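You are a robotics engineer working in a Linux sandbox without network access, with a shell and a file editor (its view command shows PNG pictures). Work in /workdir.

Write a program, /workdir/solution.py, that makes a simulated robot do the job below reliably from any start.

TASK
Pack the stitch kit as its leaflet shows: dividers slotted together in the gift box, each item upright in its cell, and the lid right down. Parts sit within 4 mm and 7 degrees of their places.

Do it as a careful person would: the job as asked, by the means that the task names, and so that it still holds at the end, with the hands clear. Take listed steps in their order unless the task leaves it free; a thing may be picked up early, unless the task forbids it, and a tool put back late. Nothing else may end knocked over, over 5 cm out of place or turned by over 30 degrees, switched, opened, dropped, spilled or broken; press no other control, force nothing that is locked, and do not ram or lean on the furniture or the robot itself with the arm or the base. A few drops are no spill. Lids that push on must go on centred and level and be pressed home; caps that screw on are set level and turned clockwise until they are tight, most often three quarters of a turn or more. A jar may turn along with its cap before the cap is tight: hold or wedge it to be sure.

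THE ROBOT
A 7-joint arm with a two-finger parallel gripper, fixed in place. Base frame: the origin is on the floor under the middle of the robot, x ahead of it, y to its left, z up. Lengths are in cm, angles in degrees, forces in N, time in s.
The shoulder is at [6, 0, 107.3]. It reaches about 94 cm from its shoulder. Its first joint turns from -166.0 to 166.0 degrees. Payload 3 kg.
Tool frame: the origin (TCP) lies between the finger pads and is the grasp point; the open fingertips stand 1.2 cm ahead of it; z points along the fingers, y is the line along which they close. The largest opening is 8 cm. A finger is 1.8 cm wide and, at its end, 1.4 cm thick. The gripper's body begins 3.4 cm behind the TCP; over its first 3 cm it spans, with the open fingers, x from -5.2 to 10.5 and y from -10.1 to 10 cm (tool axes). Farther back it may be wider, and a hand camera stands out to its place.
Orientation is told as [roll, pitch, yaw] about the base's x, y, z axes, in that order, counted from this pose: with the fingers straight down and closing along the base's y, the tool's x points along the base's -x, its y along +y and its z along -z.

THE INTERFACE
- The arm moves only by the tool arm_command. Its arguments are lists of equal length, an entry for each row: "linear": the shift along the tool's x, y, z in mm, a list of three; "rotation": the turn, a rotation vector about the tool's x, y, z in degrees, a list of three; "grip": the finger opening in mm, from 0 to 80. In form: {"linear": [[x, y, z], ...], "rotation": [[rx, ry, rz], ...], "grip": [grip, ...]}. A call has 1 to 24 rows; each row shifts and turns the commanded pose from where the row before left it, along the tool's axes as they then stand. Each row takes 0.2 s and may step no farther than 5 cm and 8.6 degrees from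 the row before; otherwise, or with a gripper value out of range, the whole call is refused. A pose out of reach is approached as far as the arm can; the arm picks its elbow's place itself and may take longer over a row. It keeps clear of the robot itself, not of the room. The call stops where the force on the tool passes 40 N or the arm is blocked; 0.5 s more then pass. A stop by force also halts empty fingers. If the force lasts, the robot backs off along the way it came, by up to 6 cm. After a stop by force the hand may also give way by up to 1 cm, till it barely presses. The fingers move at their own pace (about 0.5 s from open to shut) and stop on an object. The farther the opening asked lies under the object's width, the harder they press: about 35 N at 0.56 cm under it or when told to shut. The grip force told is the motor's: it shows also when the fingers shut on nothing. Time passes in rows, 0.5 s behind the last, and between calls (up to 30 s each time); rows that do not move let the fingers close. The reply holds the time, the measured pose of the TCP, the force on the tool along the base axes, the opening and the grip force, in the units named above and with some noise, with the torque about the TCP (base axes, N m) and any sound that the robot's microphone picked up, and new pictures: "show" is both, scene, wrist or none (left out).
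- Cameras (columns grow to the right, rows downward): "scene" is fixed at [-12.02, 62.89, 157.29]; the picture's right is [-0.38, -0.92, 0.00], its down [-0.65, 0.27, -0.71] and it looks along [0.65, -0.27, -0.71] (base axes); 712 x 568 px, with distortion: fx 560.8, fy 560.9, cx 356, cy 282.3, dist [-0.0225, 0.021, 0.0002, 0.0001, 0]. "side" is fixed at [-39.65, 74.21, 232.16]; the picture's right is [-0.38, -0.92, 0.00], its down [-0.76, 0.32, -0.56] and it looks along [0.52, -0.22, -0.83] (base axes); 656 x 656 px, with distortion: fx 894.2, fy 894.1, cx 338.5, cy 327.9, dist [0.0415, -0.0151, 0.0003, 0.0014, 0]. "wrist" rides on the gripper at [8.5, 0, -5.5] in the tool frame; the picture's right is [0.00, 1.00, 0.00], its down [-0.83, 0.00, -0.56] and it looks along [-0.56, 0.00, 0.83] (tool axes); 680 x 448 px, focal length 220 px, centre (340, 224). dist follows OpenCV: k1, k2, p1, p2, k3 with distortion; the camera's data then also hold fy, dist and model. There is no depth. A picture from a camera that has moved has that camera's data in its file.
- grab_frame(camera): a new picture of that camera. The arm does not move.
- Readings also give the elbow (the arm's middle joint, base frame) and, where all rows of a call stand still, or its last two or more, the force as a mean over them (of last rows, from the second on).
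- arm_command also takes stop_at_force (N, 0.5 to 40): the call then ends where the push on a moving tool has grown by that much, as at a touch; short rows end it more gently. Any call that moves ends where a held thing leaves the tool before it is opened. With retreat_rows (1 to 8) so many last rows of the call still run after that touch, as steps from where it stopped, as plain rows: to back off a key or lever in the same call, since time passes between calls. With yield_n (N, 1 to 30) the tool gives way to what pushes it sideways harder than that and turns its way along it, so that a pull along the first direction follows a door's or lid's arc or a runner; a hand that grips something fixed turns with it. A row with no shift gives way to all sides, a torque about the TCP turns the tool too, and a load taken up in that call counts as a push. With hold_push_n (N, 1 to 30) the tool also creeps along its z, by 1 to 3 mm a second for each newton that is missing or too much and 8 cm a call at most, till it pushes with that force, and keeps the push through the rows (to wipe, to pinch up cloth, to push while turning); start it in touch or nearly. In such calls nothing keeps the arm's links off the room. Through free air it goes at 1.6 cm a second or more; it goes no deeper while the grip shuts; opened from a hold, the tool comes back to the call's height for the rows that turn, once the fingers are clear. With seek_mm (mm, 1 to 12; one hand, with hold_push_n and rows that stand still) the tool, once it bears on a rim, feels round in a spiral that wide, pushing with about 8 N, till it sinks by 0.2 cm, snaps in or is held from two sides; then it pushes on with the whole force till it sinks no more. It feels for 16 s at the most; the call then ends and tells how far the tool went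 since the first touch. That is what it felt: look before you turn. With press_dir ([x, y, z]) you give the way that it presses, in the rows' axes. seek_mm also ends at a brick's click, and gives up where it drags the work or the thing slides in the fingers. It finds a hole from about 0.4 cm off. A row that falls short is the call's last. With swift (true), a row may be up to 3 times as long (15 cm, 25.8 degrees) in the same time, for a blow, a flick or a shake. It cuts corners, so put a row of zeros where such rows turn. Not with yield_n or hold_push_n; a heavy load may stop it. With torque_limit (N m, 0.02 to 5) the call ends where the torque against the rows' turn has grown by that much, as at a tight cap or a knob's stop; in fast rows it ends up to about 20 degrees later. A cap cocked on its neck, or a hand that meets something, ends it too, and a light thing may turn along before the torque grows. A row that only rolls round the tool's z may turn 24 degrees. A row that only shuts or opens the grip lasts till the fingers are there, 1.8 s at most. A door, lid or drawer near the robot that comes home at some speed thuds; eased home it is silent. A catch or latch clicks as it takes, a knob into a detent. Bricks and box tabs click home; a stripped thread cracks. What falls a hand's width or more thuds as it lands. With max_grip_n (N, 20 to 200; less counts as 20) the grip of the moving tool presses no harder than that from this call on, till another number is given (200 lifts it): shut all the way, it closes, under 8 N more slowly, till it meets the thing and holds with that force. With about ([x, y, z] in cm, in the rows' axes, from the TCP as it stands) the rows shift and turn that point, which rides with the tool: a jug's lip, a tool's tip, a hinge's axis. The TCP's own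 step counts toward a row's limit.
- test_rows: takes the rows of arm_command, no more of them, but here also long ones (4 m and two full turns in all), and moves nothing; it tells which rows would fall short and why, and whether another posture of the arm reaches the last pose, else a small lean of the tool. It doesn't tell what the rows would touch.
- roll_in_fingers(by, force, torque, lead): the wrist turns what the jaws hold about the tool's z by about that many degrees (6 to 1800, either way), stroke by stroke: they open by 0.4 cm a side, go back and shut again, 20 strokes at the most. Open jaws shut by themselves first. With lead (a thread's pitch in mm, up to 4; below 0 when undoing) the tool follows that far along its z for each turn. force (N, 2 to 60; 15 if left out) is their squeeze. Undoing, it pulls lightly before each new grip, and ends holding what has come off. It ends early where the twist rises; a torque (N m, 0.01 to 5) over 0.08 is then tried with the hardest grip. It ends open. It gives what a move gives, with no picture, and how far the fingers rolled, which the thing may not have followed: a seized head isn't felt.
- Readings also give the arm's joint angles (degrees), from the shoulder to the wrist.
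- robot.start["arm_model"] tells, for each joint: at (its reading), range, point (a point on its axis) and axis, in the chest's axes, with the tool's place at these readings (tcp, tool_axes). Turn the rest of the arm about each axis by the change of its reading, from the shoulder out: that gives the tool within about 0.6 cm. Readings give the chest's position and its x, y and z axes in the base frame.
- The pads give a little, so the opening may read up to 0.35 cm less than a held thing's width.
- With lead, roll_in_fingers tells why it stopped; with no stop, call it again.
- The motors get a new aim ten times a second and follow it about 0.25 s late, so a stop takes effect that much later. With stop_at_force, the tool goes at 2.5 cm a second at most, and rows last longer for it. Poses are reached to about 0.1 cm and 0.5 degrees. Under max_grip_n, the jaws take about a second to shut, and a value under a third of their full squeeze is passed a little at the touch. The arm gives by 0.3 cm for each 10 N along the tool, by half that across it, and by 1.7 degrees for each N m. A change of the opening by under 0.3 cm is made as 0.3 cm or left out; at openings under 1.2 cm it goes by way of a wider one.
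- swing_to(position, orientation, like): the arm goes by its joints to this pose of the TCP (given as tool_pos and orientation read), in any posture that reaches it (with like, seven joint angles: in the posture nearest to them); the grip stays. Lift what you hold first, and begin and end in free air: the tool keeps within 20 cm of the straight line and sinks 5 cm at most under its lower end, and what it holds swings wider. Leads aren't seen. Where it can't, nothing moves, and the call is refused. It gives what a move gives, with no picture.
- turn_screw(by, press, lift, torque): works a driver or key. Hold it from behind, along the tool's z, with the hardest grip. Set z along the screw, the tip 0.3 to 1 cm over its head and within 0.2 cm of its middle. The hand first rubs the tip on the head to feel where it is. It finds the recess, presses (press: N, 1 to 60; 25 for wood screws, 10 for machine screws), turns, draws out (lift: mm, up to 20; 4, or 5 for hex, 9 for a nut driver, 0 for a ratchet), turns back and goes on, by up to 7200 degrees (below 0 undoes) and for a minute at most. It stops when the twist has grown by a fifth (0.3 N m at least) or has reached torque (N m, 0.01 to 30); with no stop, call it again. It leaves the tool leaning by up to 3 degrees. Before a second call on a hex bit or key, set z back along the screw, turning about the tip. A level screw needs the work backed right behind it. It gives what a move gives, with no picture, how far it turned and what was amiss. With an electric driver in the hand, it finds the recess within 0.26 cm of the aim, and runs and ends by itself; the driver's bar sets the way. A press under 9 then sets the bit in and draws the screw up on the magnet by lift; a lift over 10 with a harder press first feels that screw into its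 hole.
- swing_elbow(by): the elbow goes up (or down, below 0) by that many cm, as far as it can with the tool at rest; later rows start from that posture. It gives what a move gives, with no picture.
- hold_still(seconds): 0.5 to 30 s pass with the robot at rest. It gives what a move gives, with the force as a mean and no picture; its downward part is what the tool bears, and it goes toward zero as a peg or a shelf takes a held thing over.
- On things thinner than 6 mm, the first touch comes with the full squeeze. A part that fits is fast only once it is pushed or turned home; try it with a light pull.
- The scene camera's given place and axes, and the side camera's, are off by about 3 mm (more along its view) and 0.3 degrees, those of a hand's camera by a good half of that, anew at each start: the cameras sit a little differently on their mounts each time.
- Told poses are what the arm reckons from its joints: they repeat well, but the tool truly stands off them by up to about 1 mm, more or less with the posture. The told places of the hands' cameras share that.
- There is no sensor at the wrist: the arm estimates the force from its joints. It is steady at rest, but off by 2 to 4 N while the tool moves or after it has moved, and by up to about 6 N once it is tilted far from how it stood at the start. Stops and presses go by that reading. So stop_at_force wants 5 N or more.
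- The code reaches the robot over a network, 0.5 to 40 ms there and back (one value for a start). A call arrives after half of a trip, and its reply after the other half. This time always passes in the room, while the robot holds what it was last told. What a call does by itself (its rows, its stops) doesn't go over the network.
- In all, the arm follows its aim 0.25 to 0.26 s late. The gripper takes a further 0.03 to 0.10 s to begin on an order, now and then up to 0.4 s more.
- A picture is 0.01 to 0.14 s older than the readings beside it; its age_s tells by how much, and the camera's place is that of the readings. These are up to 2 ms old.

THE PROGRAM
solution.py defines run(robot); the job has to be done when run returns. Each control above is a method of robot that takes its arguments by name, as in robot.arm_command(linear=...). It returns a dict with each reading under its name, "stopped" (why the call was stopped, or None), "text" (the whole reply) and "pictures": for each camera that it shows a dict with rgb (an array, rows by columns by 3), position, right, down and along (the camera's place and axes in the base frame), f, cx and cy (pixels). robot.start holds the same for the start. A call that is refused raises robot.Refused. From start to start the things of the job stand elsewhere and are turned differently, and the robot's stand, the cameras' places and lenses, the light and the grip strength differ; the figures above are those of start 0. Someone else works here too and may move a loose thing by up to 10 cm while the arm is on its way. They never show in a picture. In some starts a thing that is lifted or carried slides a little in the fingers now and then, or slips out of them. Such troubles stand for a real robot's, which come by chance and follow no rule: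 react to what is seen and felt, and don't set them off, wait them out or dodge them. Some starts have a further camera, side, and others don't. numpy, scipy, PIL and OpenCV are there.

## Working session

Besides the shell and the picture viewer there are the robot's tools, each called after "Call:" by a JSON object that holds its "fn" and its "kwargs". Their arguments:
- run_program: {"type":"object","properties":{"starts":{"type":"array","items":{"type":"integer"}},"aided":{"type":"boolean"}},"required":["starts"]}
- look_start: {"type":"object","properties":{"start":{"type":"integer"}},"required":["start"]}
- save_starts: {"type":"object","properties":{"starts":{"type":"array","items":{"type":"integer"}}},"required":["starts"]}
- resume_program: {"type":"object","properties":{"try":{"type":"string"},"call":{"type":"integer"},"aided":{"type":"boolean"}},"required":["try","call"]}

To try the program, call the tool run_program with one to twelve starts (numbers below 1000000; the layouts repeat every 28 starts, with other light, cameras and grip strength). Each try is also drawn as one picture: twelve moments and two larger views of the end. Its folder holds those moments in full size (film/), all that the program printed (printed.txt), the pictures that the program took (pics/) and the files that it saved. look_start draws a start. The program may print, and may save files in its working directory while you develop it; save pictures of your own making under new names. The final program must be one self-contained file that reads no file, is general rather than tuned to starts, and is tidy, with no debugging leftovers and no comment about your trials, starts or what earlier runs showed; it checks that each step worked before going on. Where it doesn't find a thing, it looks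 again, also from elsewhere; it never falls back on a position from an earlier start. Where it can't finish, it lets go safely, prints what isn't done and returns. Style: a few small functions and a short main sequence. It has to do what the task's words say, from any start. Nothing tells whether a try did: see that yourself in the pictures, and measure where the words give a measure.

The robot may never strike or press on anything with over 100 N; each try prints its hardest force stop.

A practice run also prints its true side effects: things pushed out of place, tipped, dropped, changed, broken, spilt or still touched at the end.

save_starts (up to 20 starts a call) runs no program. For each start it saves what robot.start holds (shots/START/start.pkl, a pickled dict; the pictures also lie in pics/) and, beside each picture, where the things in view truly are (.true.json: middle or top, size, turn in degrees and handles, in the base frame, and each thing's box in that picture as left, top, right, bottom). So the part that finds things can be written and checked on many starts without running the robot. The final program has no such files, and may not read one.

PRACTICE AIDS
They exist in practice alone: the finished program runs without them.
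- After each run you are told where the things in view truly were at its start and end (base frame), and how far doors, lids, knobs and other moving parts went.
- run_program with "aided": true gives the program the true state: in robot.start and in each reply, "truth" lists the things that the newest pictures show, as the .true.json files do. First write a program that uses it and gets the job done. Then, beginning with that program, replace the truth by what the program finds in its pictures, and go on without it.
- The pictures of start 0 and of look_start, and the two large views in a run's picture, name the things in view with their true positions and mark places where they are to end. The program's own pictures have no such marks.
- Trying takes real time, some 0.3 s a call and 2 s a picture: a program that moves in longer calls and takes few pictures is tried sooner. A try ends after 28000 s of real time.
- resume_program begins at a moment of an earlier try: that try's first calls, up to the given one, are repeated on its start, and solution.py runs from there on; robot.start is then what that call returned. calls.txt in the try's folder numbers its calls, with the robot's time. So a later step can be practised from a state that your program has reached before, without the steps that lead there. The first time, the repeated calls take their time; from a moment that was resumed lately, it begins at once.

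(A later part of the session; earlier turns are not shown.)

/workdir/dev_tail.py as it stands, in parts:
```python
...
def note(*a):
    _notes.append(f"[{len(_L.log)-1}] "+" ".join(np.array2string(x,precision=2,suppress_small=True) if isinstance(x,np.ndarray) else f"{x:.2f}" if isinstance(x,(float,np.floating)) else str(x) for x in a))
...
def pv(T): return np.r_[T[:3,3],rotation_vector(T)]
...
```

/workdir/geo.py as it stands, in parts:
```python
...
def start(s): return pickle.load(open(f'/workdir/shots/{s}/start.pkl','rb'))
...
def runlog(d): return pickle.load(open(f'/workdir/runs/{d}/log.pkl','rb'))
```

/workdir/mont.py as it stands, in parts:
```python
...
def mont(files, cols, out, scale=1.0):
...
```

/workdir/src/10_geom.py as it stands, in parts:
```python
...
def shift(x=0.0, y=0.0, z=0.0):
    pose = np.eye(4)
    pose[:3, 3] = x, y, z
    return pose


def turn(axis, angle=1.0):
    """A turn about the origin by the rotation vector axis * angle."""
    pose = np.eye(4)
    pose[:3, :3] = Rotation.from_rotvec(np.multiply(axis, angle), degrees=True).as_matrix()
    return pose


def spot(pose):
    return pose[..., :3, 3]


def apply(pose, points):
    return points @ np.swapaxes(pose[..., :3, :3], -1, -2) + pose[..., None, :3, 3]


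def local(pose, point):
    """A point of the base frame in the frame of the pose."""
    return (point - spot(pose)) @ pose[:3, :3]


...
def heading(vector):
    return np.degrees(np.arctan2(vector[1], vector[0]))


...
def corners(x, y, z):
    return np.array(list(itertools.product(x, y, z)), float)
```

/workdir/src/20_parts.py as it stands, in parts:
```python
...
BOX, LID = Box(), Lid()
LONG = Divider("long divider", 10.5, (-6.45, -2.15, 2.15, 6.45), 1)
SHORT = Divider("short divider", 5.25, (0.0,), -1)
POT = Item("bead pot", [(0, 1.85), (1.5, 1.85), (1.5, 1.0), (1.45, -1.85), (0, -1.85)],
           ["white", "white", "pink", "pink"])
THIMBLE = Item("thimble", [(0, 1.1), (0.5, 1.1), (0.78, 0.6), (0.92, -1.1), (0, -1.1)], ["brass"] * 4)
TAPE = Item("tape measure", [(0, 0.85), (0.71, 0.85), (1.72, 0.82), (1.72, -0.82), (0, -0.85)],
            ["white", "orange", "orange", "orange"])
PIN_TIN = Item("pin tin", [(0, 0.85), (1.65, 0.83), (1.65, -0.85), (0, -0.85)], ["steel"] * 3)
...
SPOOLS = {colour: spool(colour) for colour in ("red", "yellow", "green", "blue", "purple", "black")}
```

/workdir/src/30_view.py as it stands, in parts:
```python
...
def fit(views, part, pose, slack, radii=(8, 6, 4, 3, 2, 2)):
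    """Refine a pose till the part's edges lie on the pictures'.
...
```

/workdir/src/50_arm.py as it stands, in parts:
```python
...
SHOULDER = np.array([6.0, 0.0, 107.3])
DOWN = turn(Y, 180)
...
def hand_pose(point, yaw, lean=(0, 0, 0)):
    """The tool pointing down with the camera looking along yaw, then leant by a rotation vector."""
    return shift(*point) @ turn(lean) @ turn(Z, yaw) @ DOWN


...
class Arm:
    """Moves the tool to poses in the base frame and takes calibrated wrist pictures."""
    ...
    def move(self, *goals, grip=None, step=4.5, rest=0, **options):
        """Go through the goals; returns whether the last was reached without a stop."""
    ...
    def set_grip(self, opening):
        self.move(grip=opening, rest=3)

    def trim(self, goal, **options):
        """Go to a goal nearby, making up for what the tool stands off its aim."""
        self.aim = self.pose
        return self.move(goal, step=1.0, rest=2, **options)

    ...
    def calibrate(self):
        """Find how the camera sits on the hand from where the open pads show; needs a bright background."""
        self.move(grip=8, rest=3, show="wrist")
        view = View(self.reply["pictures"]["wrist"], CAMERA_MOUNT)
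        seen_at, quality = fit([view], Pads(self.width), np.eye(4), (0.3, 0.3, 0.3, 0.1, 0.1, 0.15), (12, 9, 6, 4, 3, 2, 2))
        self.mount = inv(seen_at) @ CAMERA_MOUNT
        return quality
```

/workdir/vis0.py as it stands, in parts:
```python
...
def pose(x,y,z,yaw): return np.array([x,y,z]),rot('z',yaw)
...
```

```bash
cd /workdir && cat src/30_view.py src/50_arm.py exp1.py dev_tail.py geo.py mont.py
```

```text
# ---------------------------------------------------------------- pictures and edge fitting

class View:
    """One picture, with the place of its camera and the pixels that the hand hides."""

    def __init__(self, picture, camera=None):
        self.rgb = np.asarray(picture["rgb"], np.float32)
        self.camera = told_camera(picture) if camera is None else camera
        self.eye = spot(self.camera)
        self.focal = np.array([picture["f"], picture.get("fy", picture["f"])])
        self.centre = np.array([picture["cx"], picture["cy"]]) - 0.5
        self.radial = picture.get("dist", (0, 0))[:2]
        self.clear = np.zeros(self.rgb.shape[:2], np.float32)
        self.clear[2:-2, 2:-2] = 1

    def project(self, points):
        ahead = local(self.camera, points)
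        flat = ahead[..., :2] / np.maximum(ahead[..., 2:], 0.01)
        square = np.minimum((flat ** 2).sum(-1, keepdims=True), 1)
        return flat * (1 + square * (self.radial[0] + square * self.radial[1])) * self.focal + self.centre

    def hide(self, points, margin=3):
        """Leave out the part of the picture that a convex thing covers."""
        hull = cv2.convexHull(np.clip(self.project(points), -5000, 5000).round().astype(np.int32))
        cv2.fillConvexPoly(self.clear, hull, 0)
        cv2.polylines(self.clear, [hull], True, 0, 2 * margin)


def told_camera(picture):
    camera = shift(*picture["position"])
    axes = np.transpose([picture["right"], picture["down"], picture["along"]])
    camera[:3, :3] = Rotation.from_matrix(axes).as_matrix()
    return camera


def sample(image, pixels):
    """Bilinear values of an image at pixel places; zero outside it."""
    flat = np.clip(pixels, -9, 9999).reshape(-1, 1, 2).astype(np.float32)
    parts = [cv2.remap(image, flat[i:i + 30000], None, cv2.INTER_LINEAR) for i in range(0, len(flat), 30000)]
    return np.concatenate(parts).reshape(pixels.shape[:-1] + image.shape[2:])


def match_edges(view, pose, edges, tint, radius):
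    """For each edge sample: the offset to the picture's edge, its weight, and whether it is in view.

    The last result holds the offset's derivatives by a shift and a turn in the part's own axes.
    """
    def at(points):
        return view.project(apply(pose, points))

    points = edges[:, 0]
    pixels = at(points)
    along = unit(at(points + 0.01 * edges[:, 1]) - pixels)
    across = along[:, ::-1] * [-1, 1]
    steps = np.arange(-radius - 1, radius + 1.01, 0.25)
    ray = pixels[:, None] + steps[:, None] * across[:, None]
    profile = sum(sample(view.rgb, ray + k * along[:, None]) for k in (-1, 0, 1)) / 3
    rise, steps = profile[:, 8:] - profile[:, :-8], steps[4:-4]
    if tint is None:
        strength = norm(rise, axis=2)
    else:
        side = np.sign(((at(points + 0.01 * edges[:, 2]) - pixels) * across).sum(1))[:, None]
        strength = np.where(side == 0, np.abs(rise @ tint), np.maximum(-side * (rise @ tint), 0))
    inner = strength[:, 1:-1]
    peaks = np.where((inner >= strength[:, :-2]) & (inner >= strength[:, 2:]), inner, 0)
    best = np.argmax(np.sqrt(peaks) * np.exp(-0.5 * (steps[1:-1] / radius) ** 2), axis=1)
    peak = peaks[np.arange(len(best)), best]
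    crest = np.maximum(strength - 0.7 * peak[:, None], 0) * (np.abs(steps - steps[best + 1, None]) < 1.6)
    offset = crest @ steps / (crest.sum(1) + 1e-9)
    seen = sample(view.clear, pixels) > 0.99
    slope = np.transpose([((at(points + 0.001 * axis) - pixels) * across).sum(1) / 0.001 for axis in np.eye(3)])
    weight = np.minimum(peak / 18, 1) ** 2 * seen
    return offset, weight, seen, np.hstack([slope, np.radians(np.cross(points, slope))])


def fit(views, part, pose, slack, radii=(8, 6, 4, 3, 2, 2)):
    """Refine a pose till the part's edges lie on the pictures'.

    slack tells how far it may plausibly shift and turn along its own axes.
    Returns the pose and the share of the edges in view that were found.
    """
    stiffness, moved = 1 / np.square(slack), np.zeros(6)
    for radius in radii:
        found = [match_edges(view, pose, part.edges(local(pose, view.eye)), part.tint, radius) for view in views]
        offset, weight, seen, slope = (np.concatenate(column) for column in zip(*found))
        step = np.zeros(6)
        for scale in (1.0, 0.5, 0.3, 0.3):
            trust = slope.T * weight / (1 + ((offset - slope @ step) / (scale * radius)) ** 2)
            step = np.linalg.solve(trust @ slope + np.diag(stiffness), trust @ offset - stiffness * moved)
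        moved += step
        pose = pose @ shift(*step[:3]) @ turn(step[3:])
    agreement = weight * np.exp(-0.5 * (offset - slope @ step) ** 2)
    return pose, agreement.sum() / max(seen.sum(), 20)


# ---------------------------------------------------------------- the arm

SHOULDER = np.array([6.0, 0.0, 107.3])
DOWN = turn(Y, 180)
CAMERA_MOUNT = shift(8.5, 0, -5.5) @ turn(Y, -34.22) @ turn(Z, 90)
FINGER_PARTS = [corners((-0.9, 0.9), (0, 1.4), (-0.55, 1.0)),
                np.vstack([corners((-0.9, 0.9), (0.8, 1.4), [-0.55]), corners((-1.05, 1.05), (1.0, 2.65), [-2.3])]),
                corners((-1.05, 1.05), (0, 2.65), (-3.5, -2.3))]
PALM = corners((-2, 2), (-10.2, 10.2), (-5, -3.4))


def hand_pose(point, yaw, lean=(0, 0, 0)):
    """The tool pointing down with the camera looking along yaw, then leant by a rotation vector."""
    return shift(*point) @ turn(lean) @ turn(Z, yaw) @ DOWN


def yaw_and_lean(pose):
    """The inverse of hand_pose, with the yaw in the range over which the wrist turns."""
    lean = swing(-Z, pose[:3, 2])
    middle = heading(spot(pose) - SHOULDER) + 45
    yaw = heading((inv(lean) @ pose @ DOWN)[:3, 0])
    return (yaw - middle + 180) % 360 - 180 + middle, rotation_vector(lean)


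def path_between(start, goal, step):
    """Poses from start to goal, near enough to each other for one row each."""
    a, b = (np.hstack([spot(pose), *yaw_and_lean(pose)]) for pose in (start, goal))
    count = int(max(norm((b - a)[:3]) / step, (abs(b[3] - a[3]) + norm((b - a)[4:])) / 8.2)) + 1
    return [hand_pose(p[:3], p[3], p[4:]) for p in np.linspace(a, b, count + 1)[1:]]


class Arm:
    """Moves the tool to poses in the base frame and takes calibrated wrist pictures."""

    def __init__(self, robot):
        self.robot, self.grip, self.mount, self.bias = robot, 8.0, CAMERA_MOUNT, np.zeros(3)
        self.read(robot.start)
        self.aim = self.pose
        self.bias = spot(self.pose - told_camera(robot.start["pictures"]["wrist"]) @ inv(CAMERA_MOUNT))

    def read(self, reply):
        self.reply, self.width = reply, reply["gripper_width"]
        self.pose = shift(*reply["tool_pos"]) @ DOWN
        self.pose[:3, :3] = Rotation.from_euler("xyz", reply["orientation"], degrees=True).as_matrix() @ DOWN[:3, :3]

    def move(self, *goals, grip=None, step=4.5, rest=0, **options):
        """Go through the goals; returns whether the last was reached without a stop."""
        self.grip = self.grip if grip is None else float(np.clip(grip, 0, 8))
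        poses = [self.aim]
        for goal in goals:
            poses += path_between(poses[-1], goal, step)
        rows = [inv(a) @ b for a, b in zip(poses, poses[1:])] + [np.eye(4)] * rest
        show = options.pop("show", "none")
        for first in range(0, len(rows), 24):
            chunk = rows[first:first + 24]
            self.read(self.robot.arm_command(
                linear=[(10 * spot(row)).tolist() for row in chunk],
                rotation=[rotation_vector(row).tolist() for row in chunk], grip=[10 * self.grip] * len(chunk),
                show=show if first + 24 >= len(rows) else "none", **options))
            if self.reply["stopped"] or any(key.startswith("out of reach") for key in self.reply):
                self.aim = self.pose
                return False
        self.aim = poses[-1]
        return True

        self.move(grip=opening, rest=3)

    def trim(self, goal, **options):
        """Go to a goal nearby, making up for what the tool stands off its aim."""
        self.aim = self.pose
        return self.move(goal, step=1.0, rest=2, **options)

    def look(self, *goals, **options):
        """Go through the goals, come to rest and take a wrist picture."""
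        self.move(*goals, rest=2, show="wrist", **options)
        if "wrist" not in (self.reply.get("pictures") or {}):
            self.move(rest=1, show="wrist")
        picture = self.reply["pictures"]["wrist"]
        self.pose = shift(*self.bias) @ told_camera(picture) @ inv(CAMERA_MOUNT)
        view = View(picture, self.pose @ self.mount)
        view.hide(apply(self.pose, PALM))
        for part, side in itertools.product(FINGER_PARTS, (-1, 1)):
            view.hide(apply(self.pose, (part + self.width / 2 * Y) * (1, side, 1)))
        return view

    def calibrate(self):
        """Find how the camera sits on the hand from where the open pads show; needs a bright background."""
        self.move(grip=8, rest=3, show="wrist")
        view = View(self.reply["pictures"]["wrist"], CAMERA_MOUNT)
        seen_at, quality = fit([view], Pads(self.width), np.eye(4), (0.3, 0.3, 0.3, 0.1, 0.1, 0.15), (12, 9, 6, 4, 3, 2, 2))
        self.mount = inv(seen_at) @ CAMERA_MOUNT
        return quality


def run(robot):
    arm=Arm(robot); T=robot.start['truth']
    def tp(t): return shift(*t['centre'])@turn(Z,t['yaw'])
    box=tp(T[0])@shift(z=2.3)
    H=lambda frame,p,yaw,lean=(0,0,0): frame@hand_pose(p,yaw,lean)
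    arm.move(H(box,(0,-2,20),90),H(box,(0,-2,8),90)); note('cal',arm.calibrate(),pv(inv(CAMERA_MOUNT)@arm.mount))
    v=arm.look(); box,q=fit([v],BOX,box,(1,1,.5,.01,.01,3)); note('box',pv(box),q)
    # touch the floor
    arm.move(H(box,(0,0,-2.3),90),grip=0)
    arm.move(H(box,(0,0,-4),90),step=.1,stop_at_force=8); note('floor touch',local(box,spot(arm.pose)),arm.reply['ft_force'])
    arm.move(H(box,(0,0,-3.0),90),rest=2)
    for z in np.arange(-3.05,-3.6,-.1):
        arm.move(H(box,(0,0,z),90),rest=3); note(z,local(box,spot(arm.pose)),arm.reply['ft_force'])
    arm.move(H(box,(0,0,6),90))
    def divider(part,guess,at,target,yaw):
        v=arm.look(H(guess,(at,-3,9),90) if part is LONG else H(guess,(at,0,9),0),grip=8)
        d,q=fit([v],part,guess,(1,1,.1,.01,.01,3)); note(part.name,pv(inv(guess)@d),q)
        g=H(d,(at,0,1.3),0)
        arm.move(shift(z=6)@g,grip=1.3); arm.move(shift(z=2)@g,rest=2); arm.trim(g); arm.set_grip(0); note('w',arm.width,pv(inv(g)@arm.pose))
        held=inv(arm.pose)@d
        arm.move(shift(z=7)@g,step=2)
        v=arm.look(target(box)@shift(z=5.2)@inv(held)); 
        d,q=fit([v],part,arm.pose@held,(.3,.03,.3,.1,2,.1)); note('held',pv(inv(arm.pose@held)@d),q); held=inv(arm.pose)@d
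        b,q=fit([v],BOX,box,(1,1,.3,.01,.01,3)); note('box',pv(inv(box)@b),q)
        arm.trim(target(b)@shift(z=4.5)@inv(held)); note('pre',pv(inv(target(b))@arm.pose@held))
        ok=arm.move(target(b)@shift(z=.1)@inv(held),step=.3,rest=2,stop_at_force=8); note('down',ok,pv(inv(target(b))@arm.pose@held),arm.reply['ft_force'])
        arm.set_grip(1.5); arm.move(shift(z=4)@arm.aim,step=1.5)
        v=arm.look(shift(z=4)@arm.aim); d,q=fit([v],part,target(b),(.3,.3,.3,2,2,2),(3,2,2)); note('placed',pv(inv(target(b))@d),q)
    divider(LONG,tp(T[1]),0,lambda b:b@shift(z=-2.8),0)
    for t,u in zip(T[2:6],(-2.15,2.15,-6.45,6.45)):
        divider(SHORT,tp(t),-2.6,lambda b:b@shift(u,0,-2.8)@turn(Z,90),0)
    arm.look(H(box,(0,3,10),90,(-15,0,0)),grip=8)


import pickle as _pk, builtins as _bi
_notes=[]
def note(*a):
    _notes.append(f"[{len(_L.log)-1}] "+" ".join(np.array2string(x,precision=2,suppress_small=True) if isinstance(x,np.ndarray) else f"{x:.2f}" if isinstance(x,(float,np.floating)) else str(x) for x in a))
class _Log:
    def __init__(s,robot):
        s._r=robot; s.start=robot.start; s.Refused=robot.Refused; s.log=[]; s._add('start',{},robot.start)
    def _add(s,n,k,r):
        d={a:b for a,b in r.items() if a!='pictures'}
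        d['pictures']={c:{a:b for a,b in p.items() if a!='rgb'} for c,p in (r.get('pictures') or {}).items()}
        s.log.append((n,k,d))
        if r.get('stopped'): _notes.append(f"[{len(s.log)-1}] STOP {r['stopped']} F={r.get('ft_force')} z={r.get('tool_pos')}")
        for a,b in r.items():
            if a.startswith('out of reach') or 'sound' in a or 'heard' in a: _notes.append(f"[{len(s.log)-1}] {a}: {b}")
    def __getattr__(s,n):
        def f(**k):
            r=getattr(s._r,n)(**k); s._add(n,k,r); return r
        return f
def pv(T): return np.r_[T[:3,3],rotation_vector(T)]
_run=run
def run(robot):
    global _L
    _L=_Log(robot)
    try: _run(_L)
    finally:
        _pk.dump(_L.log,open('log.pkl','wb')); open('notes.txt','w').write("\n".join(_notes)+"\n")
import numpy as np, cv2, json, pickle
def unproj(c, px):
    px=np.atleast_2d(np.array(px,float))
    K=np.array([[c['f'],0,c['cx']],[0,c.get('fy',c['f']),c['cy']],[0,0,1]])
    n=cv2.undistortPoints(px[:,None],K,np.array(c.get('dist',np.zeros(5)),float))[:,0]
    return n[:,:1]*np.array(c['right'])+n[:,1:]*np.array(c['down'])+np.array(c['along'])
def onz(c,px,z):
    d=unproj(c,px); p=np.array(c['position'])
    return p+d*((z-p[2])/d[:,2:])
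def proj(c,P):
    P=np.atleast_2d(P)-np.array(c['position'])
    q=np.stack([P@np.array(c['right']),P@np.array(c['down']),P@np.array(c['along'])],-1)
    x,y=q[...,0]/q[...,2],q[...,1]/q[...,2]
    if 'dist' in c:
        k1,k2,p1,p2,k3=c['dist']; r=x*x+y*y; s=1+r*(k1+r*(k2+r*k3))
        x,y=x*s+2*p1*x*y+p2*(r+2*x*x), y*s+p1*(r+2*y*y)+2*p2*x*y
    return np.stack([c['f']*x+c['cx'],c.get('fy',c['f'])*y+c['cy']],-1)
def tri(cs,pxs):
    A=np.zeros((3,3));b=np.zeros(3)
    for c,p in zip(cs,pxs):
        d=unproj(c,p)[0]; d/=np.linalg.norm(d); M=np.eye(3)-np.outer(d,d); A+=M; b+=M@np.array(c['position'])
    return np.linalg.solve(A,b)
def start(s): return pickle.load(open(f'/workdir/shots/{s}/start.pkl','rb'))
def loadpic(f):
    c=json.load(open(f[:-4]+'.json')); c['rgb']=cv2.imread(f)[...,::-1].copy()
    for k in ('position','right','down','along'): c[k]=np.array(c[k])
    return c
import glob
def runpics(d,cam='wrist'):
    return [loadpic(f) for f in sorted(glob.glob(f'/workdir/runs/{d}/pics/*_{cam}.png'))]
def runlog(d): return pickle.load(open(f'/workdir/runs/{d}/log.pkl','rb'))
import sys, cv2, numpy as np
def mont(files, cols, out, scale=1.0):
    ims=[cv2.imread(f) if isinstance(f,str) else f for f in files]
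    ims=[cv2.resize(i,None,fx=scale,fy=scale,interpolation=cv2.INTER_AREA if scale<1 else cv2.INTER_CUBIC) for i in ims]
    h=max(i.shape[0] for i in ims); w=max(i.shape[1] for i in ims)
    rows=(len(ims)+cols-1)//cols
    M=np.zeros((rows*h,cols*w,3),np.uint8)
    for k,i in enumerate(ims):
        M[(k//cols)*h:(k//cols)*h+i.shape[0],(k%cols)*w:(k%cols)*w+i.shape[1]]=i
    cv2.imwrite(out,M)
if __name__=='__main__':
    mont(sys.argv[4:],int(sys.argv[2]),sys.argv[1],float(sys.argv[3]))
```

```bash
cd /workdir && ls runs runs/007_start20 runs/007_start20/* | head -100; cat runs/007_start20/notes.txt; cat runs/007_start20/calls.txt | head -80
```

```text
runs/007_start20/calls.txt
runs/007_start20/film.png
runs/007_start20/log.pkl
runs/007_start20/notes.txt
runs/007_start20/printed.txt
runs/007_start20/solution.py

runs:
003_start26
004_start0
005_start0
006_start1
006_start18
006_start26
006_start27
006_start5
006_start8
007_start20

runs/007_start20:
calls.txt
film
film.png
log.pkl
notes.txt
pics
printed.txt
solution.py

runs/007_start20/film:
00_0s.png
01_11s.png
02_16s.png
03_27s.png
04_41s.png
05_52s.png
06_57s.png
07_69s.png
08_80s.png
09_92s.png
10_98s.png
11_109s.png

runs/007_start20/pics:
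000_scene.json
000_scene.png
000_side.json
000_side.png
000_wrist.json
000_wrist.png
002_wrist.json
002_wrist.png
003_wrist.json
003_wrist.png
017_wrist.json
017_wrist.png
025_wrist.json
025_wrist.png
031_wrist.json
031_wrist.png
032_wrist.json
032_wrist.png
040_wrist.json
040_wrist.png
046_wrist.json
046_wrist.png
047_wrist.json
047_wrist.png
055_wrist.json
055_wrist.png
061_wrist.json
061_wrist.png
062_wrist.json
062_wrist.png
070_wrist.json
070_wrist.png
076_wrist.json
076_wrist.png
077_wrist.json
077_wrist.png
085_wrist.json
085_wrist.png
091_wrist.json
091_wrist.png
092_wrist.json
092_wrist.png
[2] cal 0.97 [-0.12  0.06 -0.18  0.    0.    0.03]
[3] box [ 56.28  34.95  79.45   0.    -0.   -45.01] 0.89
[5] STOP stopped in row 12: the force on the tool changed by as much as was asked; the commanded pose now lies on the row's line, as far along as the tool got F=[-0.7, -1.0, 1.9] z=[56.26, 34.91, 76.52]
[5] floor touch [ 0.02 -0.04 -2.93] [-0.7, -1.0, 1.9]
[7] -3.05 [ 0.03 -0.04 -2.93] [-0.8, -0.9, 3.7]
[8] -3.15 [ 0.02 -0.04 -2.93] [-1.7, -1.7, 5.9]
[9] -3.25 [ 0.03 -0.04 -2.93] [-2.6, -2.2, 8.2]
[10] -3.35 [ 0.02 -0.03 -2.93] [-3.5, -2.8, 10.3]
[11] -3.45 [ 0.02 -0.03 -2.94] [-4.2, -3.5, 12.4]
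[12] -3.55 [ 0.02 -0.03 -2.94] [-4.9, -3.8, 14.5]
[14] long divider [ 0.    0.16 -0.06  0.   -0.    0.06] 0.67
[18] w 0.23 [-0.04 -0.06  0.01  0.1   0.1   0.06]
[20] held [-0.08 -0.05 -0.01  0.    0.24 -0.03] 0.75
[20] box [ 0.04  0.4  -0.21 -0.   -0.   -0.33] 0.04
[21] pre [-0.02 -0.01  4.53 -0.1  -0.16 -0.13]
[22] STOP stopped in row 4: the force on the tool changed by as much as was asked; the commanded pose now lies on the row's line, as far along as the tool got F=[1.5, 1.0, 1.1] z=[56.7, 35.14, 82.12]
[22] down False [ 0.01  0.05  4.38  0.2  -0.06  0.07] [1.5, 1.0, 1.1]
[25] placed [-0.19  0.06  0.18 -2.57  1.11  0.02] 0.65
[26] short divider [ 0.16 -0.11 -0.02  0.    0.   -0.17] 0.74
[30] w 0.23 [-0.06  0.02 -0.02  0.1   0.2  -0.27]
[32] held [-0.1   0.01  0.08 -0.    0.28 -0.  ] 0.91
[32] box [ 0.01 -0.1   0.01  0.    0.   -0.02] 0.01
[33] pre [ 0.07  0.03  4.56 -0.2  -0.12 -0.34]
[34] STOP stopped in row 4: the force on the tool changed by as much as was asked; the commanded pose now lies on the row's line, as far along as the tool got F=[-0.1, -0.6, 1.0] z=[53.0, 34.75, 82.26]
[34] down False [ 0.1   0.    4.38 -0.2  -0.12 -0.34] [-0.1, -0.6, 1.0]
[37] placed [-0.02 -0.06 -0.02  0.04  0.05  0.2 ] 0.02
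[38] short divider [ 0.14 -0.07 -0.02 -0.    0.   -0.23] 0.76
[42] w 0.23 [-0.04  0.06  0.04  0.2   0.1  -0.23]
[44] held [-0.1   0.04  0.1  -0.01  0.16 -0.02] 0.87
[44] box [ 0.58  0.82  0.01  0.    0.   -1.82] 0.10
[45] pre [ 0.05 -0.02  4.51 -0.11  0.16  0.08]
[46] STOP stopped in row 3: the force on the tool changed by as much as was asked; the commanded pose now lies on the row's line, as far along as the tool got F=[-0.5, 0.3, 0.7] z=[56.96, 31.93, 82.24]
[46] down False [ 0.05  0.01  4.42 -0.11  0.16  0.08] [-0.5, 0.3, 0.7]
[49] placed [ 0.14 -0.09  0.07 -0.53 -0.14  0.38] 0.09
[50] short divider [ 0.17 -0.03 -0.   -0.    0.   -0.2 ] 0.72
[54] w 0.23 [ 0.04  0.    0.04  0.2  -0.   -0.  ]
[56] held [-0.1   0.01  0.03 -0.01  0.09  0.01] 0.76
[56] box [ 0.42  0.22 -0.04 -0.    0.   -0.9 ] 0.00
[57] pre [ 0.07  0.    4.62  0.19 -0.51  0.01]
[58] STOP stopped in row 3: the force on the tool changed by as much as was asked; the commanded pose now lies on the row's line, as far along as the tool got F=[-2.3, -1.9, 4.4] z=[50.46, 37.7, 82.42]
[58] down False [ 0.07 -0.01  4.61  0.19 -0.51  0.01] [-2.3, -1.9, 4.4]
[61] placed [-0.06  0.02 -0.02 -0.36  0.09 -1.75] 0.13
[62] short divider [ 0.16  0.01 -0.03  0.    0.   -0.13] 0.78
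[66] w 0.23 [ 0.01 -0.02 -0.03 -0.3   0.1  -0.13]
[68] held [-0.02 -0.01 -0.02 -0.    0.12  0.01] 0.91
[68] box [ 0.05  0.05 -0.15  0.   -0.   -2.59] 0.06
[69] pre [ 0.02  0.01  4.52 -0.    0.12  0.08]
[70] STOP stopped in row 2: the force on the tool changed by as much as was asked; the commanded pose now lies on the row's line, as far along as the tool got F=[-1.7, -1.4, 4.7] z=[58.79, 28.45, 82.28]
[70] down False [ 0.01  0.01  4.43 -0.    0.12  0.08] [-1.7, -1.4, 4.7]
[73] placed [-0.31  0.21 -0.08 -1.36  0.39 -4.02] 0.32
1 3.6 s arm_command
2 4.7 s arm_command
3 5.7 s arm_command
4 6.8 s arm_command
5 9.8 s arm_command
6 10.9 s arm_command
7 12.2 s arm_command
8 13.6 s arm_command
9 14.9 s arm_command
10 16.2 s arm_command
11 17.6 s arm_command
12 18.9 s arm_command
13 20.0 s arm_command
14 21.8 s arm_command
15 24.6 s arm_command
16 25.7 s arm_command
17 27.0 s arm_command
18 28.4 s arm_command
19 29.7 s arm_command
20 31.2 s arm_command
21 32.4 s arm_command
22 33.7 s arm_command
23 35.0 s arm_command
24 36.1 s arm_command
25 37.3 s arm_command
26 40.7 s arm_command
27 41.9 s arm_command
28 43.1 s arm_command
29 44.6 s arm_command
30 45.9 s arm_command
31 47.3 s arm_command
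32 49.2 s arm_command
33 50.4 s arm_command
34 51.6 s arm_command
35 53.0 s arm_command
36 54.1 s arm_command
37 55.2 s arm_command
38 57.4 s arm_command
39 58.7 s arm_command
40 59.8 s arm_command
41 61.1 s arm_command
42 62.7 s arm_command
43 64.0 s arm_command
44 65.9 s arm_command
45 67.3 s arm_command
46 68.5 s arm_command
47 70.1 s arm_command
48 71.2 s arm_command
49 72.3 s arm_command
50 74.7 s arm_command
51 76.0 s arm_command
52 77.1 s arm_command
53 78.4 s arm_command
54 79.8 s arm_command
55 81.1 s arm_command
56 83.6 s arm_command
57 84.8 s arm_command
58 85.9 s arm_command
59 87.3 s arm_command
60 88.4 s arm_command
61 89.5 s arm_command
62 92.5 s arm_command
63 93.8 s arm_command
64 94.9 s arm_command
65 96.4 s arm_command
66 97.8 s arm_command
67 99.1 s arm_command
68 101.4 s arm_command
69 102.6 s arm_command
70 103.6 s arm_command
71 105.0 s arm_command
72 106.1 s arm_command
73 107.2 s arm_command
74 108.8 s arm_command
```

View /workdir/runs/007_start20/film.png

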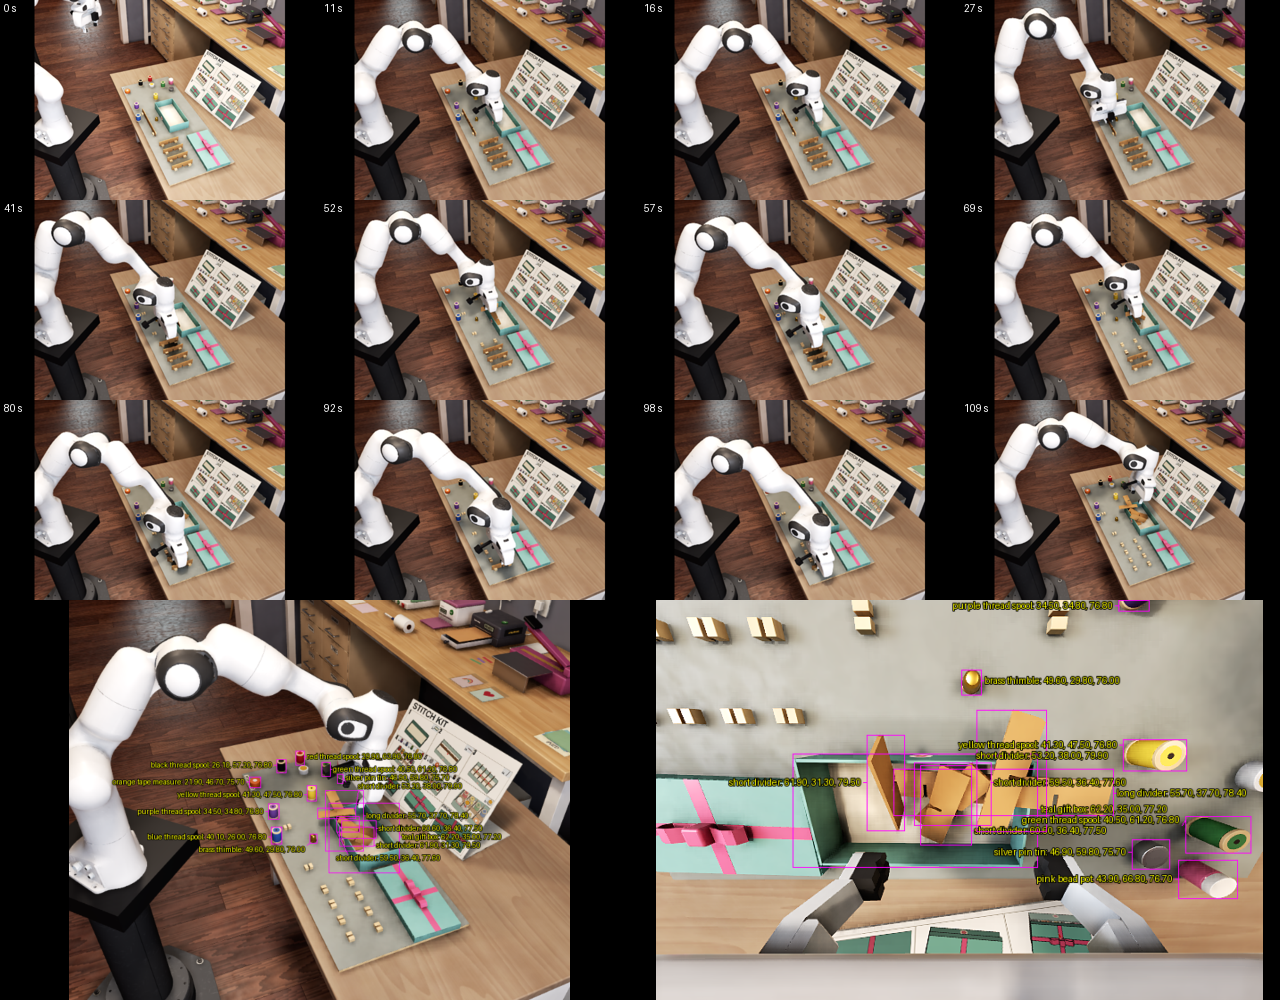

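```bash
cd /workdir && python3 -c "
import geo,numpy as np
L=geo.runlog('007_start20')
for i,(n,k,d) in enumerate(L):
    t=d.get('truth')
    if t:
        b=[x for x in t if 'box' in x['name']]
        if b and i<40: print(i,d['t'],b[0]['centre'],b[0]['yaw'])
print(L[0][2]['truth'][0]); print([t['name'] for t in L[0][2]['truth']])
print(L[22][2]['text'])
"; python3 -c "
from mont import mont
import cv2
mont([cv2.imread(f'/workdir/runs/007_start20/pics/{n}_wrist.png')[::-1,::-1] for n in ('003','017','025','031')],2,'/workdir/v/a.png')"
```

```text
0 0.0 [56.2, 35.0, 77.2] -45.0
1 3.6 [56.2, 35.0, 77.2] -45.0
2 4.7 [56.2, 35.0, 77.2] -45.0
3 5.7 [56.2, 35.0, 77.2] -45.0
4 6.8 [62.8, 34.5, 77.2] -45.0
5 9.8 [63.2, 34.1, 77.2] -45.0
6 10.9 [63.2, 34.1, 77.2] -45.0
7 12.2 [63.2, 34.1, 77.2] -45.0
8 13.6 [63.2, 34.1, 77.2] -45.0
9 14.9 [63.2, 34.1, 77.2] -45.0
10 16.2 [63.2, 34.1, 77.2] -45.0
11 17.6 [63.2, 34.1, 77.2] -45.0
12 18.9 [63.2, 34.1, 77.2] -45.0
13 20.0 [63.1, 34.0, 77.2] -45.0
14 21.8 [63.1, 34.0, 77.2] -45.0
15 24.6 [63.1, 34.0, 77.2] -45.0
16 25.7 [63.1, 34.0, 77.2] -45.0
17 27.0 [63.1, 34.0, 77.2] -45.0
18 28.4 [63.1, 34.0, 77.2] -45.0
19 29.7 [63.1, 34.0, 77.2] -45.0
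20 31.2 [63.1, 34.0, 77.2] -45.0
21 32.4 [63.1, 34.0, 77.2] -45.0
22 33.7 [63.1, 34.0, 77.2] -45.0
23 35.0 [63.1, 34.0, 77.2] -45.0
24 36.1 [63.1, 34.0, 77.2] -45.0
25 37.3 [63.1, 34.0, 77.2] -45.0
26 40.7 [63.1, 34.0, 77.2] -45.0
27 41.9 [63.1, 34.0, 77.2] -45.0
28 43.1 [63.1, 34.0, 77.2] -45.0
29 44.6 [63.1, 34.0, 77.2] -45.0
30 45.9 [63.1, 34.0, 77.2] -45.0
31 47.3 [63.1, 34.0, 77.2] -45.0
32 49.2 [62.2, 34.9, 77.2] -46.0
33 50.4 [62.2, 34.9, 77.2] -46.0
34 51.6 [62.2, 34.9, 77.2] -46.0
35 53.0 [62.2, 34.9, 77.2] -46.0
36 54.1 [62.2, 34.9, 77.2] -46.0
37 55.2 [62.2, 34.9, 77.2] -46.0
38 57.4 [62.2, 34.9, 77.2] -46.0
39 58.7 [62.2, 34.9, 77.2] -46.0
{'name': 'teal gift box', 'centre': [56.2, 35.0, 77.2], 'size': [21.8, 11.3, 4.6], 'yaw': -45.0, 'tilt': 0, 'foot_top_z': [74.9, 79.5]}
['teal gift box', 'long divider', 'short divider', 'short divider', 'short divider', 'short divider', 'red thread spool', 'yellow thread spool', 'green thread spool', 'blue thread spool', 'purple thread spool', 'black thread spool', 'pink bead pot', 'brass thimble', 'orange tape measure', 'silver pin tin']
t: 33.7
tool_pos: [56.7, 35.14, 82.12]
orientation: [0.1, -0.2, -45.3]
ft_force: [1.5, 1.0, 1.1]
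moment: [-0.18, 0.18, 0.16]
gripper_width: 0.23
finger_force: 36.3
joint angles: [57.2, 35.3, -22.8, 111.5, 21.4, 37.2, 66.2]
elbow: [22.0, 18.81, 128.71]
joints allow a turn about the tool's z of: [70.0, -320.0]
chest position: [0.02, 0.02, 107.29]
chest axes: [[1.0, 0.0, -0.0001], [0.0, 1.0, 0.0], [0.0001, 0.0, 1.0]]
stopped in row 4: the force on the tool changed by as much as was asked; the commanded pose now lies on the row's line, as far along as the tool got
```

View /workdir/v/a.png

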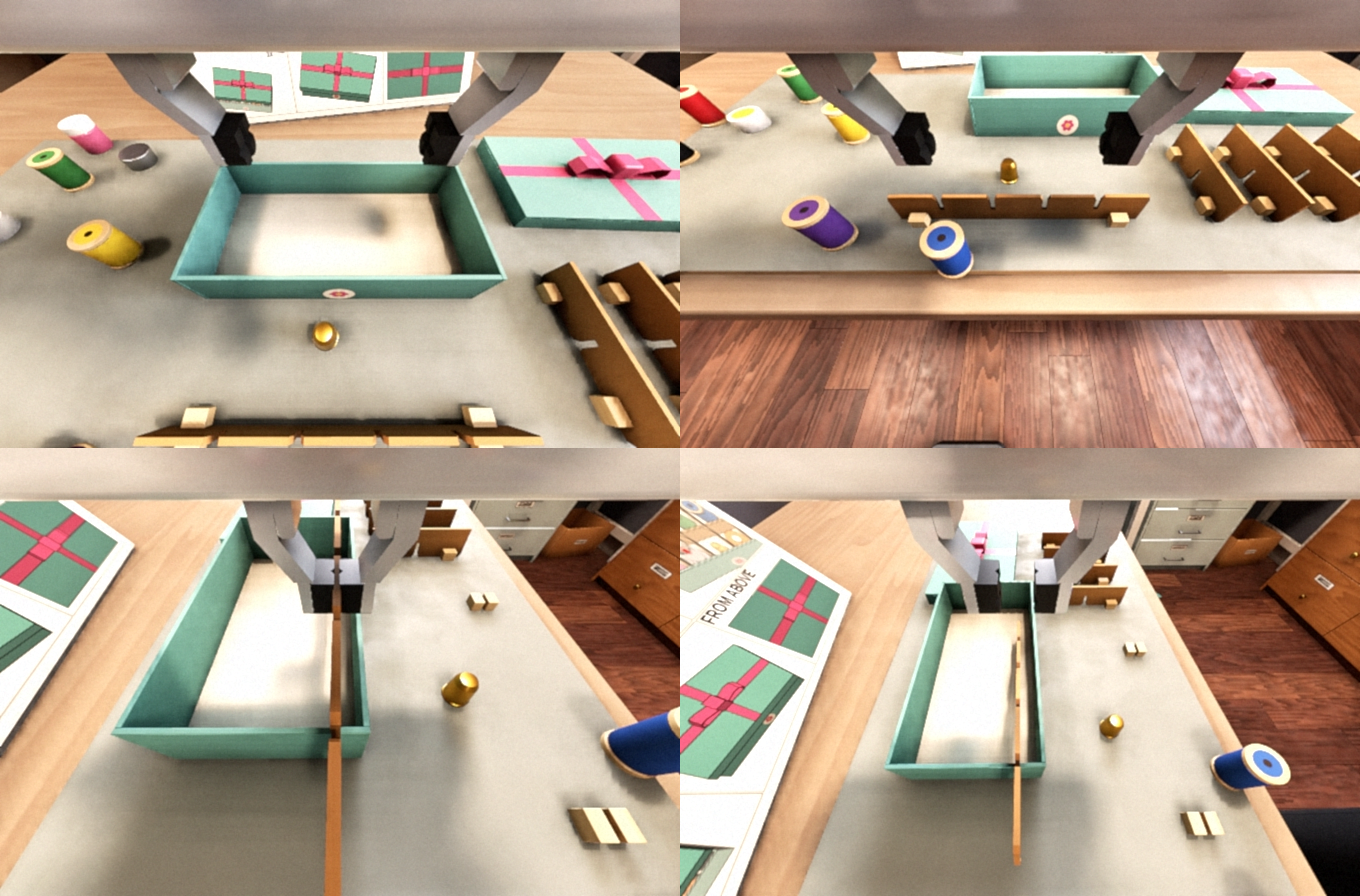

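```bash
cd /workdir && cat runs/007_start20/printed.txt | head -30; cat vis0.py; python3 -c "
import geo,numpy as np
for d in ['004_start0','005_start0','006_start1','006_start5','006_start8','006_start18','006_start26','006_start27']:
    try: L=geo.runlog(d)
    except Exception as e: print(d,e); continue
    last={}
    for i,(n,k,r) in enumerate(L):
        for x in r.get('truth') or []:
            if x['name']=='short divider': continue
            c=np.array(x['centre'])
            if x['name'] in last and np.linalg.norm(c-last[x['name']])>0.5: print(d,i,r['t'],x['name'],last[x['name']],c,r['tool_pos'])
            last[x['name']]=c
"
```

```text
"""dev: free-form edge fitting for measuring dimensions"""
from geo import *
from arm0 import *
from scipy.ndimage import map_coordinates
from mont import mont
t_=np.arctan2(.5624,.8269); N=np.array([[0,1,0],[-np.cos(t_),0,-np.sin(t_)],[-np.sin(t_),0,np.cos(t_)]]).T
NOM=np.array([8.5,0,-5.5])
class Vw:
    def __init__(s,c):
        s.c=c; s.img=c['rgb'].astype(np.float32); C=np.array([c['right'],c['down'],c['along']]).T
        s.R=Rot.from_matrix(C@N.T).as_matrix(); s.p=c['position']-s.R@NOM; s.m=np.zeros(6)
    def cam(s,m=None):
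        m=s.m if m is None else m
        return s.p+s.R@(NOM+m[:3]), s.R@Rot.from_rotvec(m[3:],degrees=True).as_matrix()@N
    def proj(s,P,m=None):
        e,C=s.cam(m); q=(P-e)@C
        return q[...,:2]/np.maximum(q[...,2:],1e-3)*219.9+[PP[0],PP[1]]
    def samp(s,px):
        sh=px.shape[:-1]; p=px.reshape(-1,2)
        return np.stack([map_coordinates(s.img[...,k],[p[:,1],p[:,0]],order=1,mode='nearest') for k in range(3)],-1).reshape(*sh,3)
PP=[339.5,223.5]
def seg(a,b,n):
    t=(np.arange(n)+.5)/n; a=np.array(a,float);b=np.array(b,float)
    return np.stack([a+t[:,None]*(b-a),np.tile((b-a)/np.linalg.norm(b-a),(n,1))],1)
def match(v,E,w,R,m=None):
    """E (n,2,3) point,tangent; w channel or None"""
    px=v.proj(E[:,0],m); d=v.proj(E[:,0]+.01*E[:,1],m)-px; d/=np.linalg.norm(d,axis=1,keepdims=True)+1e-12
    n=np.stack([-d[:,1],d[:,0]],1); s=np.arange(-R-1,R+1.01,.25)
    prof=sum(v.samp(px[:,None]+s[None,:,None]*n[:,None]+k*d[:,None]) for k in (-1,0,1))/3
    g=prof[:,8:]-prof[:,:-8]; s=s[4:-4]
    g=np.linalg.norm(g,axis=2) if w is None else np.abs(g@np.array(w,float))
    i=np.argmax(g,1); pk=g[np.arange(len(g)),i]
    k=np.maximum(g-.6*pk[:,None],0)*(np.abs(s[None]-s[i][:,None])<2)
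    off=(k*s).sum(1)/(k.sum(1)+1e-9)
    ok=(px[:,0]>3)&(px[:,0]<676)&(px[:,1]>3)&(px[:,1]<385)&(i>0)&(i<len(s)-1)
    return px+off[:,None]*n,n,np.minimum(pk/15,1)**2*ok
def solve(fun,x0,sig,radii=(8,5,3,2,2,2)):
    """fun(x,sel)-> list of (view,E,w,m); sel=x used for visibility"""
    x=np.array(x0,float); x0=x.copy(); sig=np.array(sig,float)
    for R in radii:
        M=[match(v,E,w,R,m) for v,E,w,m in fun(x,x)]; xs=x.copy()
        res=lambda y:np.concatenate([((v.proj(E[:,0],m)-q)*n).sum(1) for (v,E,w,m),(q,n,_) in zip(fun(y,xs),M)])
        W=np.concatenate([a[2] for a in M])
        for it in range(3):
            r=res(x); J=np.stack([(res(x+1e-4*e)-r)/1e-4 for e in np.eye(len(x))],1)
            w=W/(1+(r/(R/4))**2)
            x-=np.linalg.solve(J.T@(J*w[:,None])+np.diag(1/sig**2),J.T@(w*r)+(x-x0)/sig**2)
    r=res(x); return x,np.median(np.abs(r[W>.5])),(W>.5).mean()
def pose(x,y,z,yaw): return np.array([x,y,z]),rot('z',yaw)
def place(E,p,R): return np.stack([E[:,0]@R.T+p,E[:,1]@R.T],1)
def draw(v,E,m=None,k=3,crop=None):
    im=cv2.resize(v.c['rgb'][...,::-1].copy(),None,fx=k,fy=k,interpolation=cv2.INTER_CUBIC)
    P=v.proj(E[:,0],m)
    for p in P: cv2.circle(im,tuple(np.round((p+.5)*k-.5).astype(int)),1,(255,0,255),-1)
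    if crop: 
        a=np.maximum(P.min(0)-crop,0)*k; b=(P.max(0)+crop)*k; im=im[int(a[1]):int(b[1]),int(a[0]):int(b[0])]
    return im[::-1,::-1]
004_start0 [Errno 2] No such file or directory: '/workdir/runs/004_start0/log.pkl'
005_start0 [Errno 2] No such file or directory: '/workdir/runs/005_start0/log.pkl'
```

```bash
cd /workdir && cat > exp2.py <<'EOF'


def run(robot):
    arm=Arm(robot); T0=robot.start['truth']; TR={}
    def tp(t): return shift(*t['centre'])@turn(Z,t['yaw'])
    def upd():
        for t in arm.reply.get('truth') or []: TR[t['name']]=t
    upd()
    box=tp(T0[0])@shift(z=2.3); box0=box
    H=lambda frame,p,yaw,lean=(0,0,0): frame@hand_pose(p,yaw,lean)
    def look(*a,**k):
        v=arm.look(*a,**k); upd(); return v
    def fitbox(v):
        nonlocal box
        t=tp(TR['teal gift box'])@shift(z=2.3)
        if norm(spot(t-box))>.5: note('BOX MOVED',pv(inv(box)@t)); box=t
        box,q=fit([v],BOX,box,(1,1,.3,.01,.01,3)); return q
    def up(z=88):
        a=arm.aim.copy(); a[2,3]=max(z,a[2,3]); return a
    arm.move(H(box,(0,-2,20),90),H(box,(0,-2,8),90)); note('cal',arm.calibrate())
    fitbox(look())
    def divider(part,guess,at,target):
        v=look(up(),H(guess,(at,-3,9),90) if part is LONG else H(guess,(at,0,9),0),grip=8)
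        d,q=fit([v],part,guess,(1,1,.1,.01,.01,3)); note(part.name,pv(inv(guess)@d),q)
        g=H(d,(at,0,1.3),0)
        arm.move(shift(z=6)@g,grip=1.3); arm.move(shift(z=2)@g,rest=2); arm.trim(g); arm.set_grip(0); note('w',arm.width)
        held=inv(arm.pose)@d
        arm.move(shift(z=7)@g,step=2)
        for k in range(2):
            b=box; v=look(target(box)@shift(z=5.2)@inv(held)); q=fitbox(v)
            if norm(spot(b-box))<1: break
        note('box',q,'width',arm.width)
        if arm.width<.1: note('SLIPPED'); return False
        d,q=fit([v],part,arm.pose@held,(.3,.03,.3,.1,2,.1)); note('held',pv(inv(arm.pose@held)@d),q); held=inv(arm.pose)@d
        t=target(box); y=turn(Z,14 if part is LONG else 20)
        arm.move(t@shift(z=4.8)@y@inv(held)); ok=arm.move(t@shift(z=3.5)@y@inv(held),step=.5,stop_at_force=8)
        arm.move(t@shift(z=3.5)@inv(held),rest=2); 
        arm.trim(t@shift(z=3.3)@inv(held)); note('pre',ok,pv(inv(t)@arm.pose@held),arm.reply['ft_force'])
        ok=arm.move(t@shift(z=-.1)@inv(held),step=.3,rest=2,stop_at_force=8); note('down',ok,pv(inv(t)@arm.pose@held),arm.reply['ft_force'])
        arm.set_grip(1.5); arm.move(shift(z=4)@arm.aim,step=1.5)
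        v=look(H(box,(local(box,spot(t))[0],3,4),90)); fitbox(v); d,q=fit([v],part,target(box),(.3,.3,.3,2,2,2),(3,2,2)); note('placed',pv(inv(target(box))@d),q)
        return True
    if not divider(LONG,tp(T0[1]),0,lambda b:b@shift(z=-2.7)): return
    for t,u in zip(T0[2:6],(-2.15,2.15,-6.45,6.45)):
        if not divider(SHORT,tp(t),-2.6,lambda b:b@shift(u,0,-2.7)@turn(Z,90)): return
    jobs=[(c+' thread spool',SPOOLS[c],u,2.75) for c,u in zip(('red','yellow','green','blue','purple'),(-8.6,-4.3,0,4.3,8.6))]
    jobs+=[('silver pin tin',PIN_TIN,-4.3,-2.75),('orange tape measure',TAPE,4.3,-2.75),('brass thimble',THIMBLE,0,-2.75),('pink bead pot',POT,-8.6,-2.75),('black thread spool',SPOOLS['black'],8.6,-2.75)]
    for name,part,u,w in jobs:
        t=TR[name]; c=np.array(t['centre'])
        if t['tilt']>3 or norm((c-SHOULDER)[:2])>77: note('skip',name); continue
        oth=np.array([x['centre'] for n,x in TR.items() if n!=name and 'divider' not in n and 'box' not in n]+list(apply(box,corners(np.linspace(-10,10,9),(-4.5,4.5),[0]))))
        az=heading(c-SHOULDER)
        def clr(y):
            f=apply(hand_pose(c,y),corners([0],(-3,3),[0])); return min(norm((oth[:,None]-f)[...,:2],axis=2).min(),4.5)-abs(y-az)/200
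        yaw=max(az+np.arange(-90,91,15),key=clr)
        for k in range(3):
            v=look(up(),hand_pose(c+Z*(part.half_height+5),yaw),grip=2*part.radius+3)
            c2=np.array(TR[name]['centre'])
            if norm(c2-c)<.5: break
            note('MOVED',name,c2-c); c=c2
        d,q=fit([v],part,shift(*c),(1,1,.05,.01,.01,.01)); note(name,spot(d)-c,q)
        depth=1.2 if part is THIMBLE else .75
        g=hand_pose(spot(d)+Z*(part.half_height+1.2-depth),yaw)
        arm.move(shift(z=1.5)@g,grip=2*part.radius+1,rest=2); arm.trim(g); arm.set_grip(0); w0=arm.width
        held=inv(arm.pose)@d; held[:3,:3]=DOWN[:3,:3]
        py=90 if part is not THIMBLE else 0
        arm.move(shift(z=10)@g,step=2)
        tip={PIN_TIN:3.15,TAPE:3.15,THIMBLE:2.0}.get(part,4.4 if abs(u)>8 else 3.2)
        v=look(H(box,(u,w,6.5),py)); q=fitbox(v)
        d,q2=fit([v],part,arm.pose@held,(.3,.03,.3,.1,3,.01)); note('  w',w0,arm.width,'box',q,'held',pv(inv(arm.pose@held)@d),q2)
        if arm.width<.5: note('SLIPPED'); continue
        o=spot(inv(arm.pose)@d)
        g=H(box,(u,w,-4.2+tip+1.2),py)@shift(-o[0],0,0)
        arm.move(shift(z=1)@g,rest=2); arm.aim=arm.pose; ok=arm.move(g,step=.5,rest=2,stop_at_force=8)
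        arm.set_grip(arm.width+.55); note('  rel',ok,arm.width,local(box,spot(arm.pose)))
        arm.move(shift(z=3)@arm.aim,step=1.5); look(H(box,(u,w+3,5),90),grip=8)
        b=tp(TR['teal gift box']); note('  RESULT',local(b,np.array(TR[name]['centre']))-(u,w,part.half_height-2.3),TR[name]['tilt'])
    lid=box0@shift(26.5,7,-2.7)
    if norm((spot(lid)-SHOULDER)[:2])>79.5: note('lid far'); return
    v=look(up(),H(lid,(0,2,9),90),grip=8); lid2,q=fit([v],LID,lid,(1,1,.2,.01,.01,3),(14,10,8,6,4,3,2,2)); note('lid',pv(inv(lid)@lid2),q); lid=lid2
    g=H(lid,(0,0,1.4),0)
    arm.move(shift(z=6)@g,grip=3.6); arm.move(shift(z=2)@g,rest=2); arm.trim(g); arm.set_grip(0); note('w',arm.width)
    held=inv(arm.pose)@lid
    arm.move(shift(z=8)@g,step=2)
    v=look(box@shift(6,0,6)@inv(held)); d,q=fit([v],LID,arm.pose@held,(.3,.1,.3,1,2,1)); note('held',pv(inv(arm.pose@held)@d),q,arm.width); held=inv(arm.pose)@d
    v=look(box@shift(0,0,4)@inv(held)); d,q=fit([v],LID,arm.pose@held,(.3,.1,.3,1,2,1)); note('held',pv(inv(arm.pose@held)@d),q,arm.width); held=inv(arm.pose)@d
    arm.trim(box@shift(0,0,2.3)@inv(held))
    ok=arm.move(box@shift(0,0,0)@inv(held),step=.3,rest=2,stop_at_force=15); note('lid down',ok,pv(inv(box)@arm.pose@held),arm.reply['ft_force'])
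    arm.set_grip(3.6); arm.move(shift(z=5)@arm.aim)
    v=look(H(box,(0,-4,6),90),grip=8); d,q=fit([v],LID,box@shift(z=.3),(.3,.3,.3,1,1,1)); note('lid end',pv(inv(box)@d),q)
EOF
cat src/10_geom.py src/20_parts.py src/30_view.py src/50_arm.py exp2.py dev_tail.py > solution.py && python3 -c "import solution"
```

```text
(no output)
```

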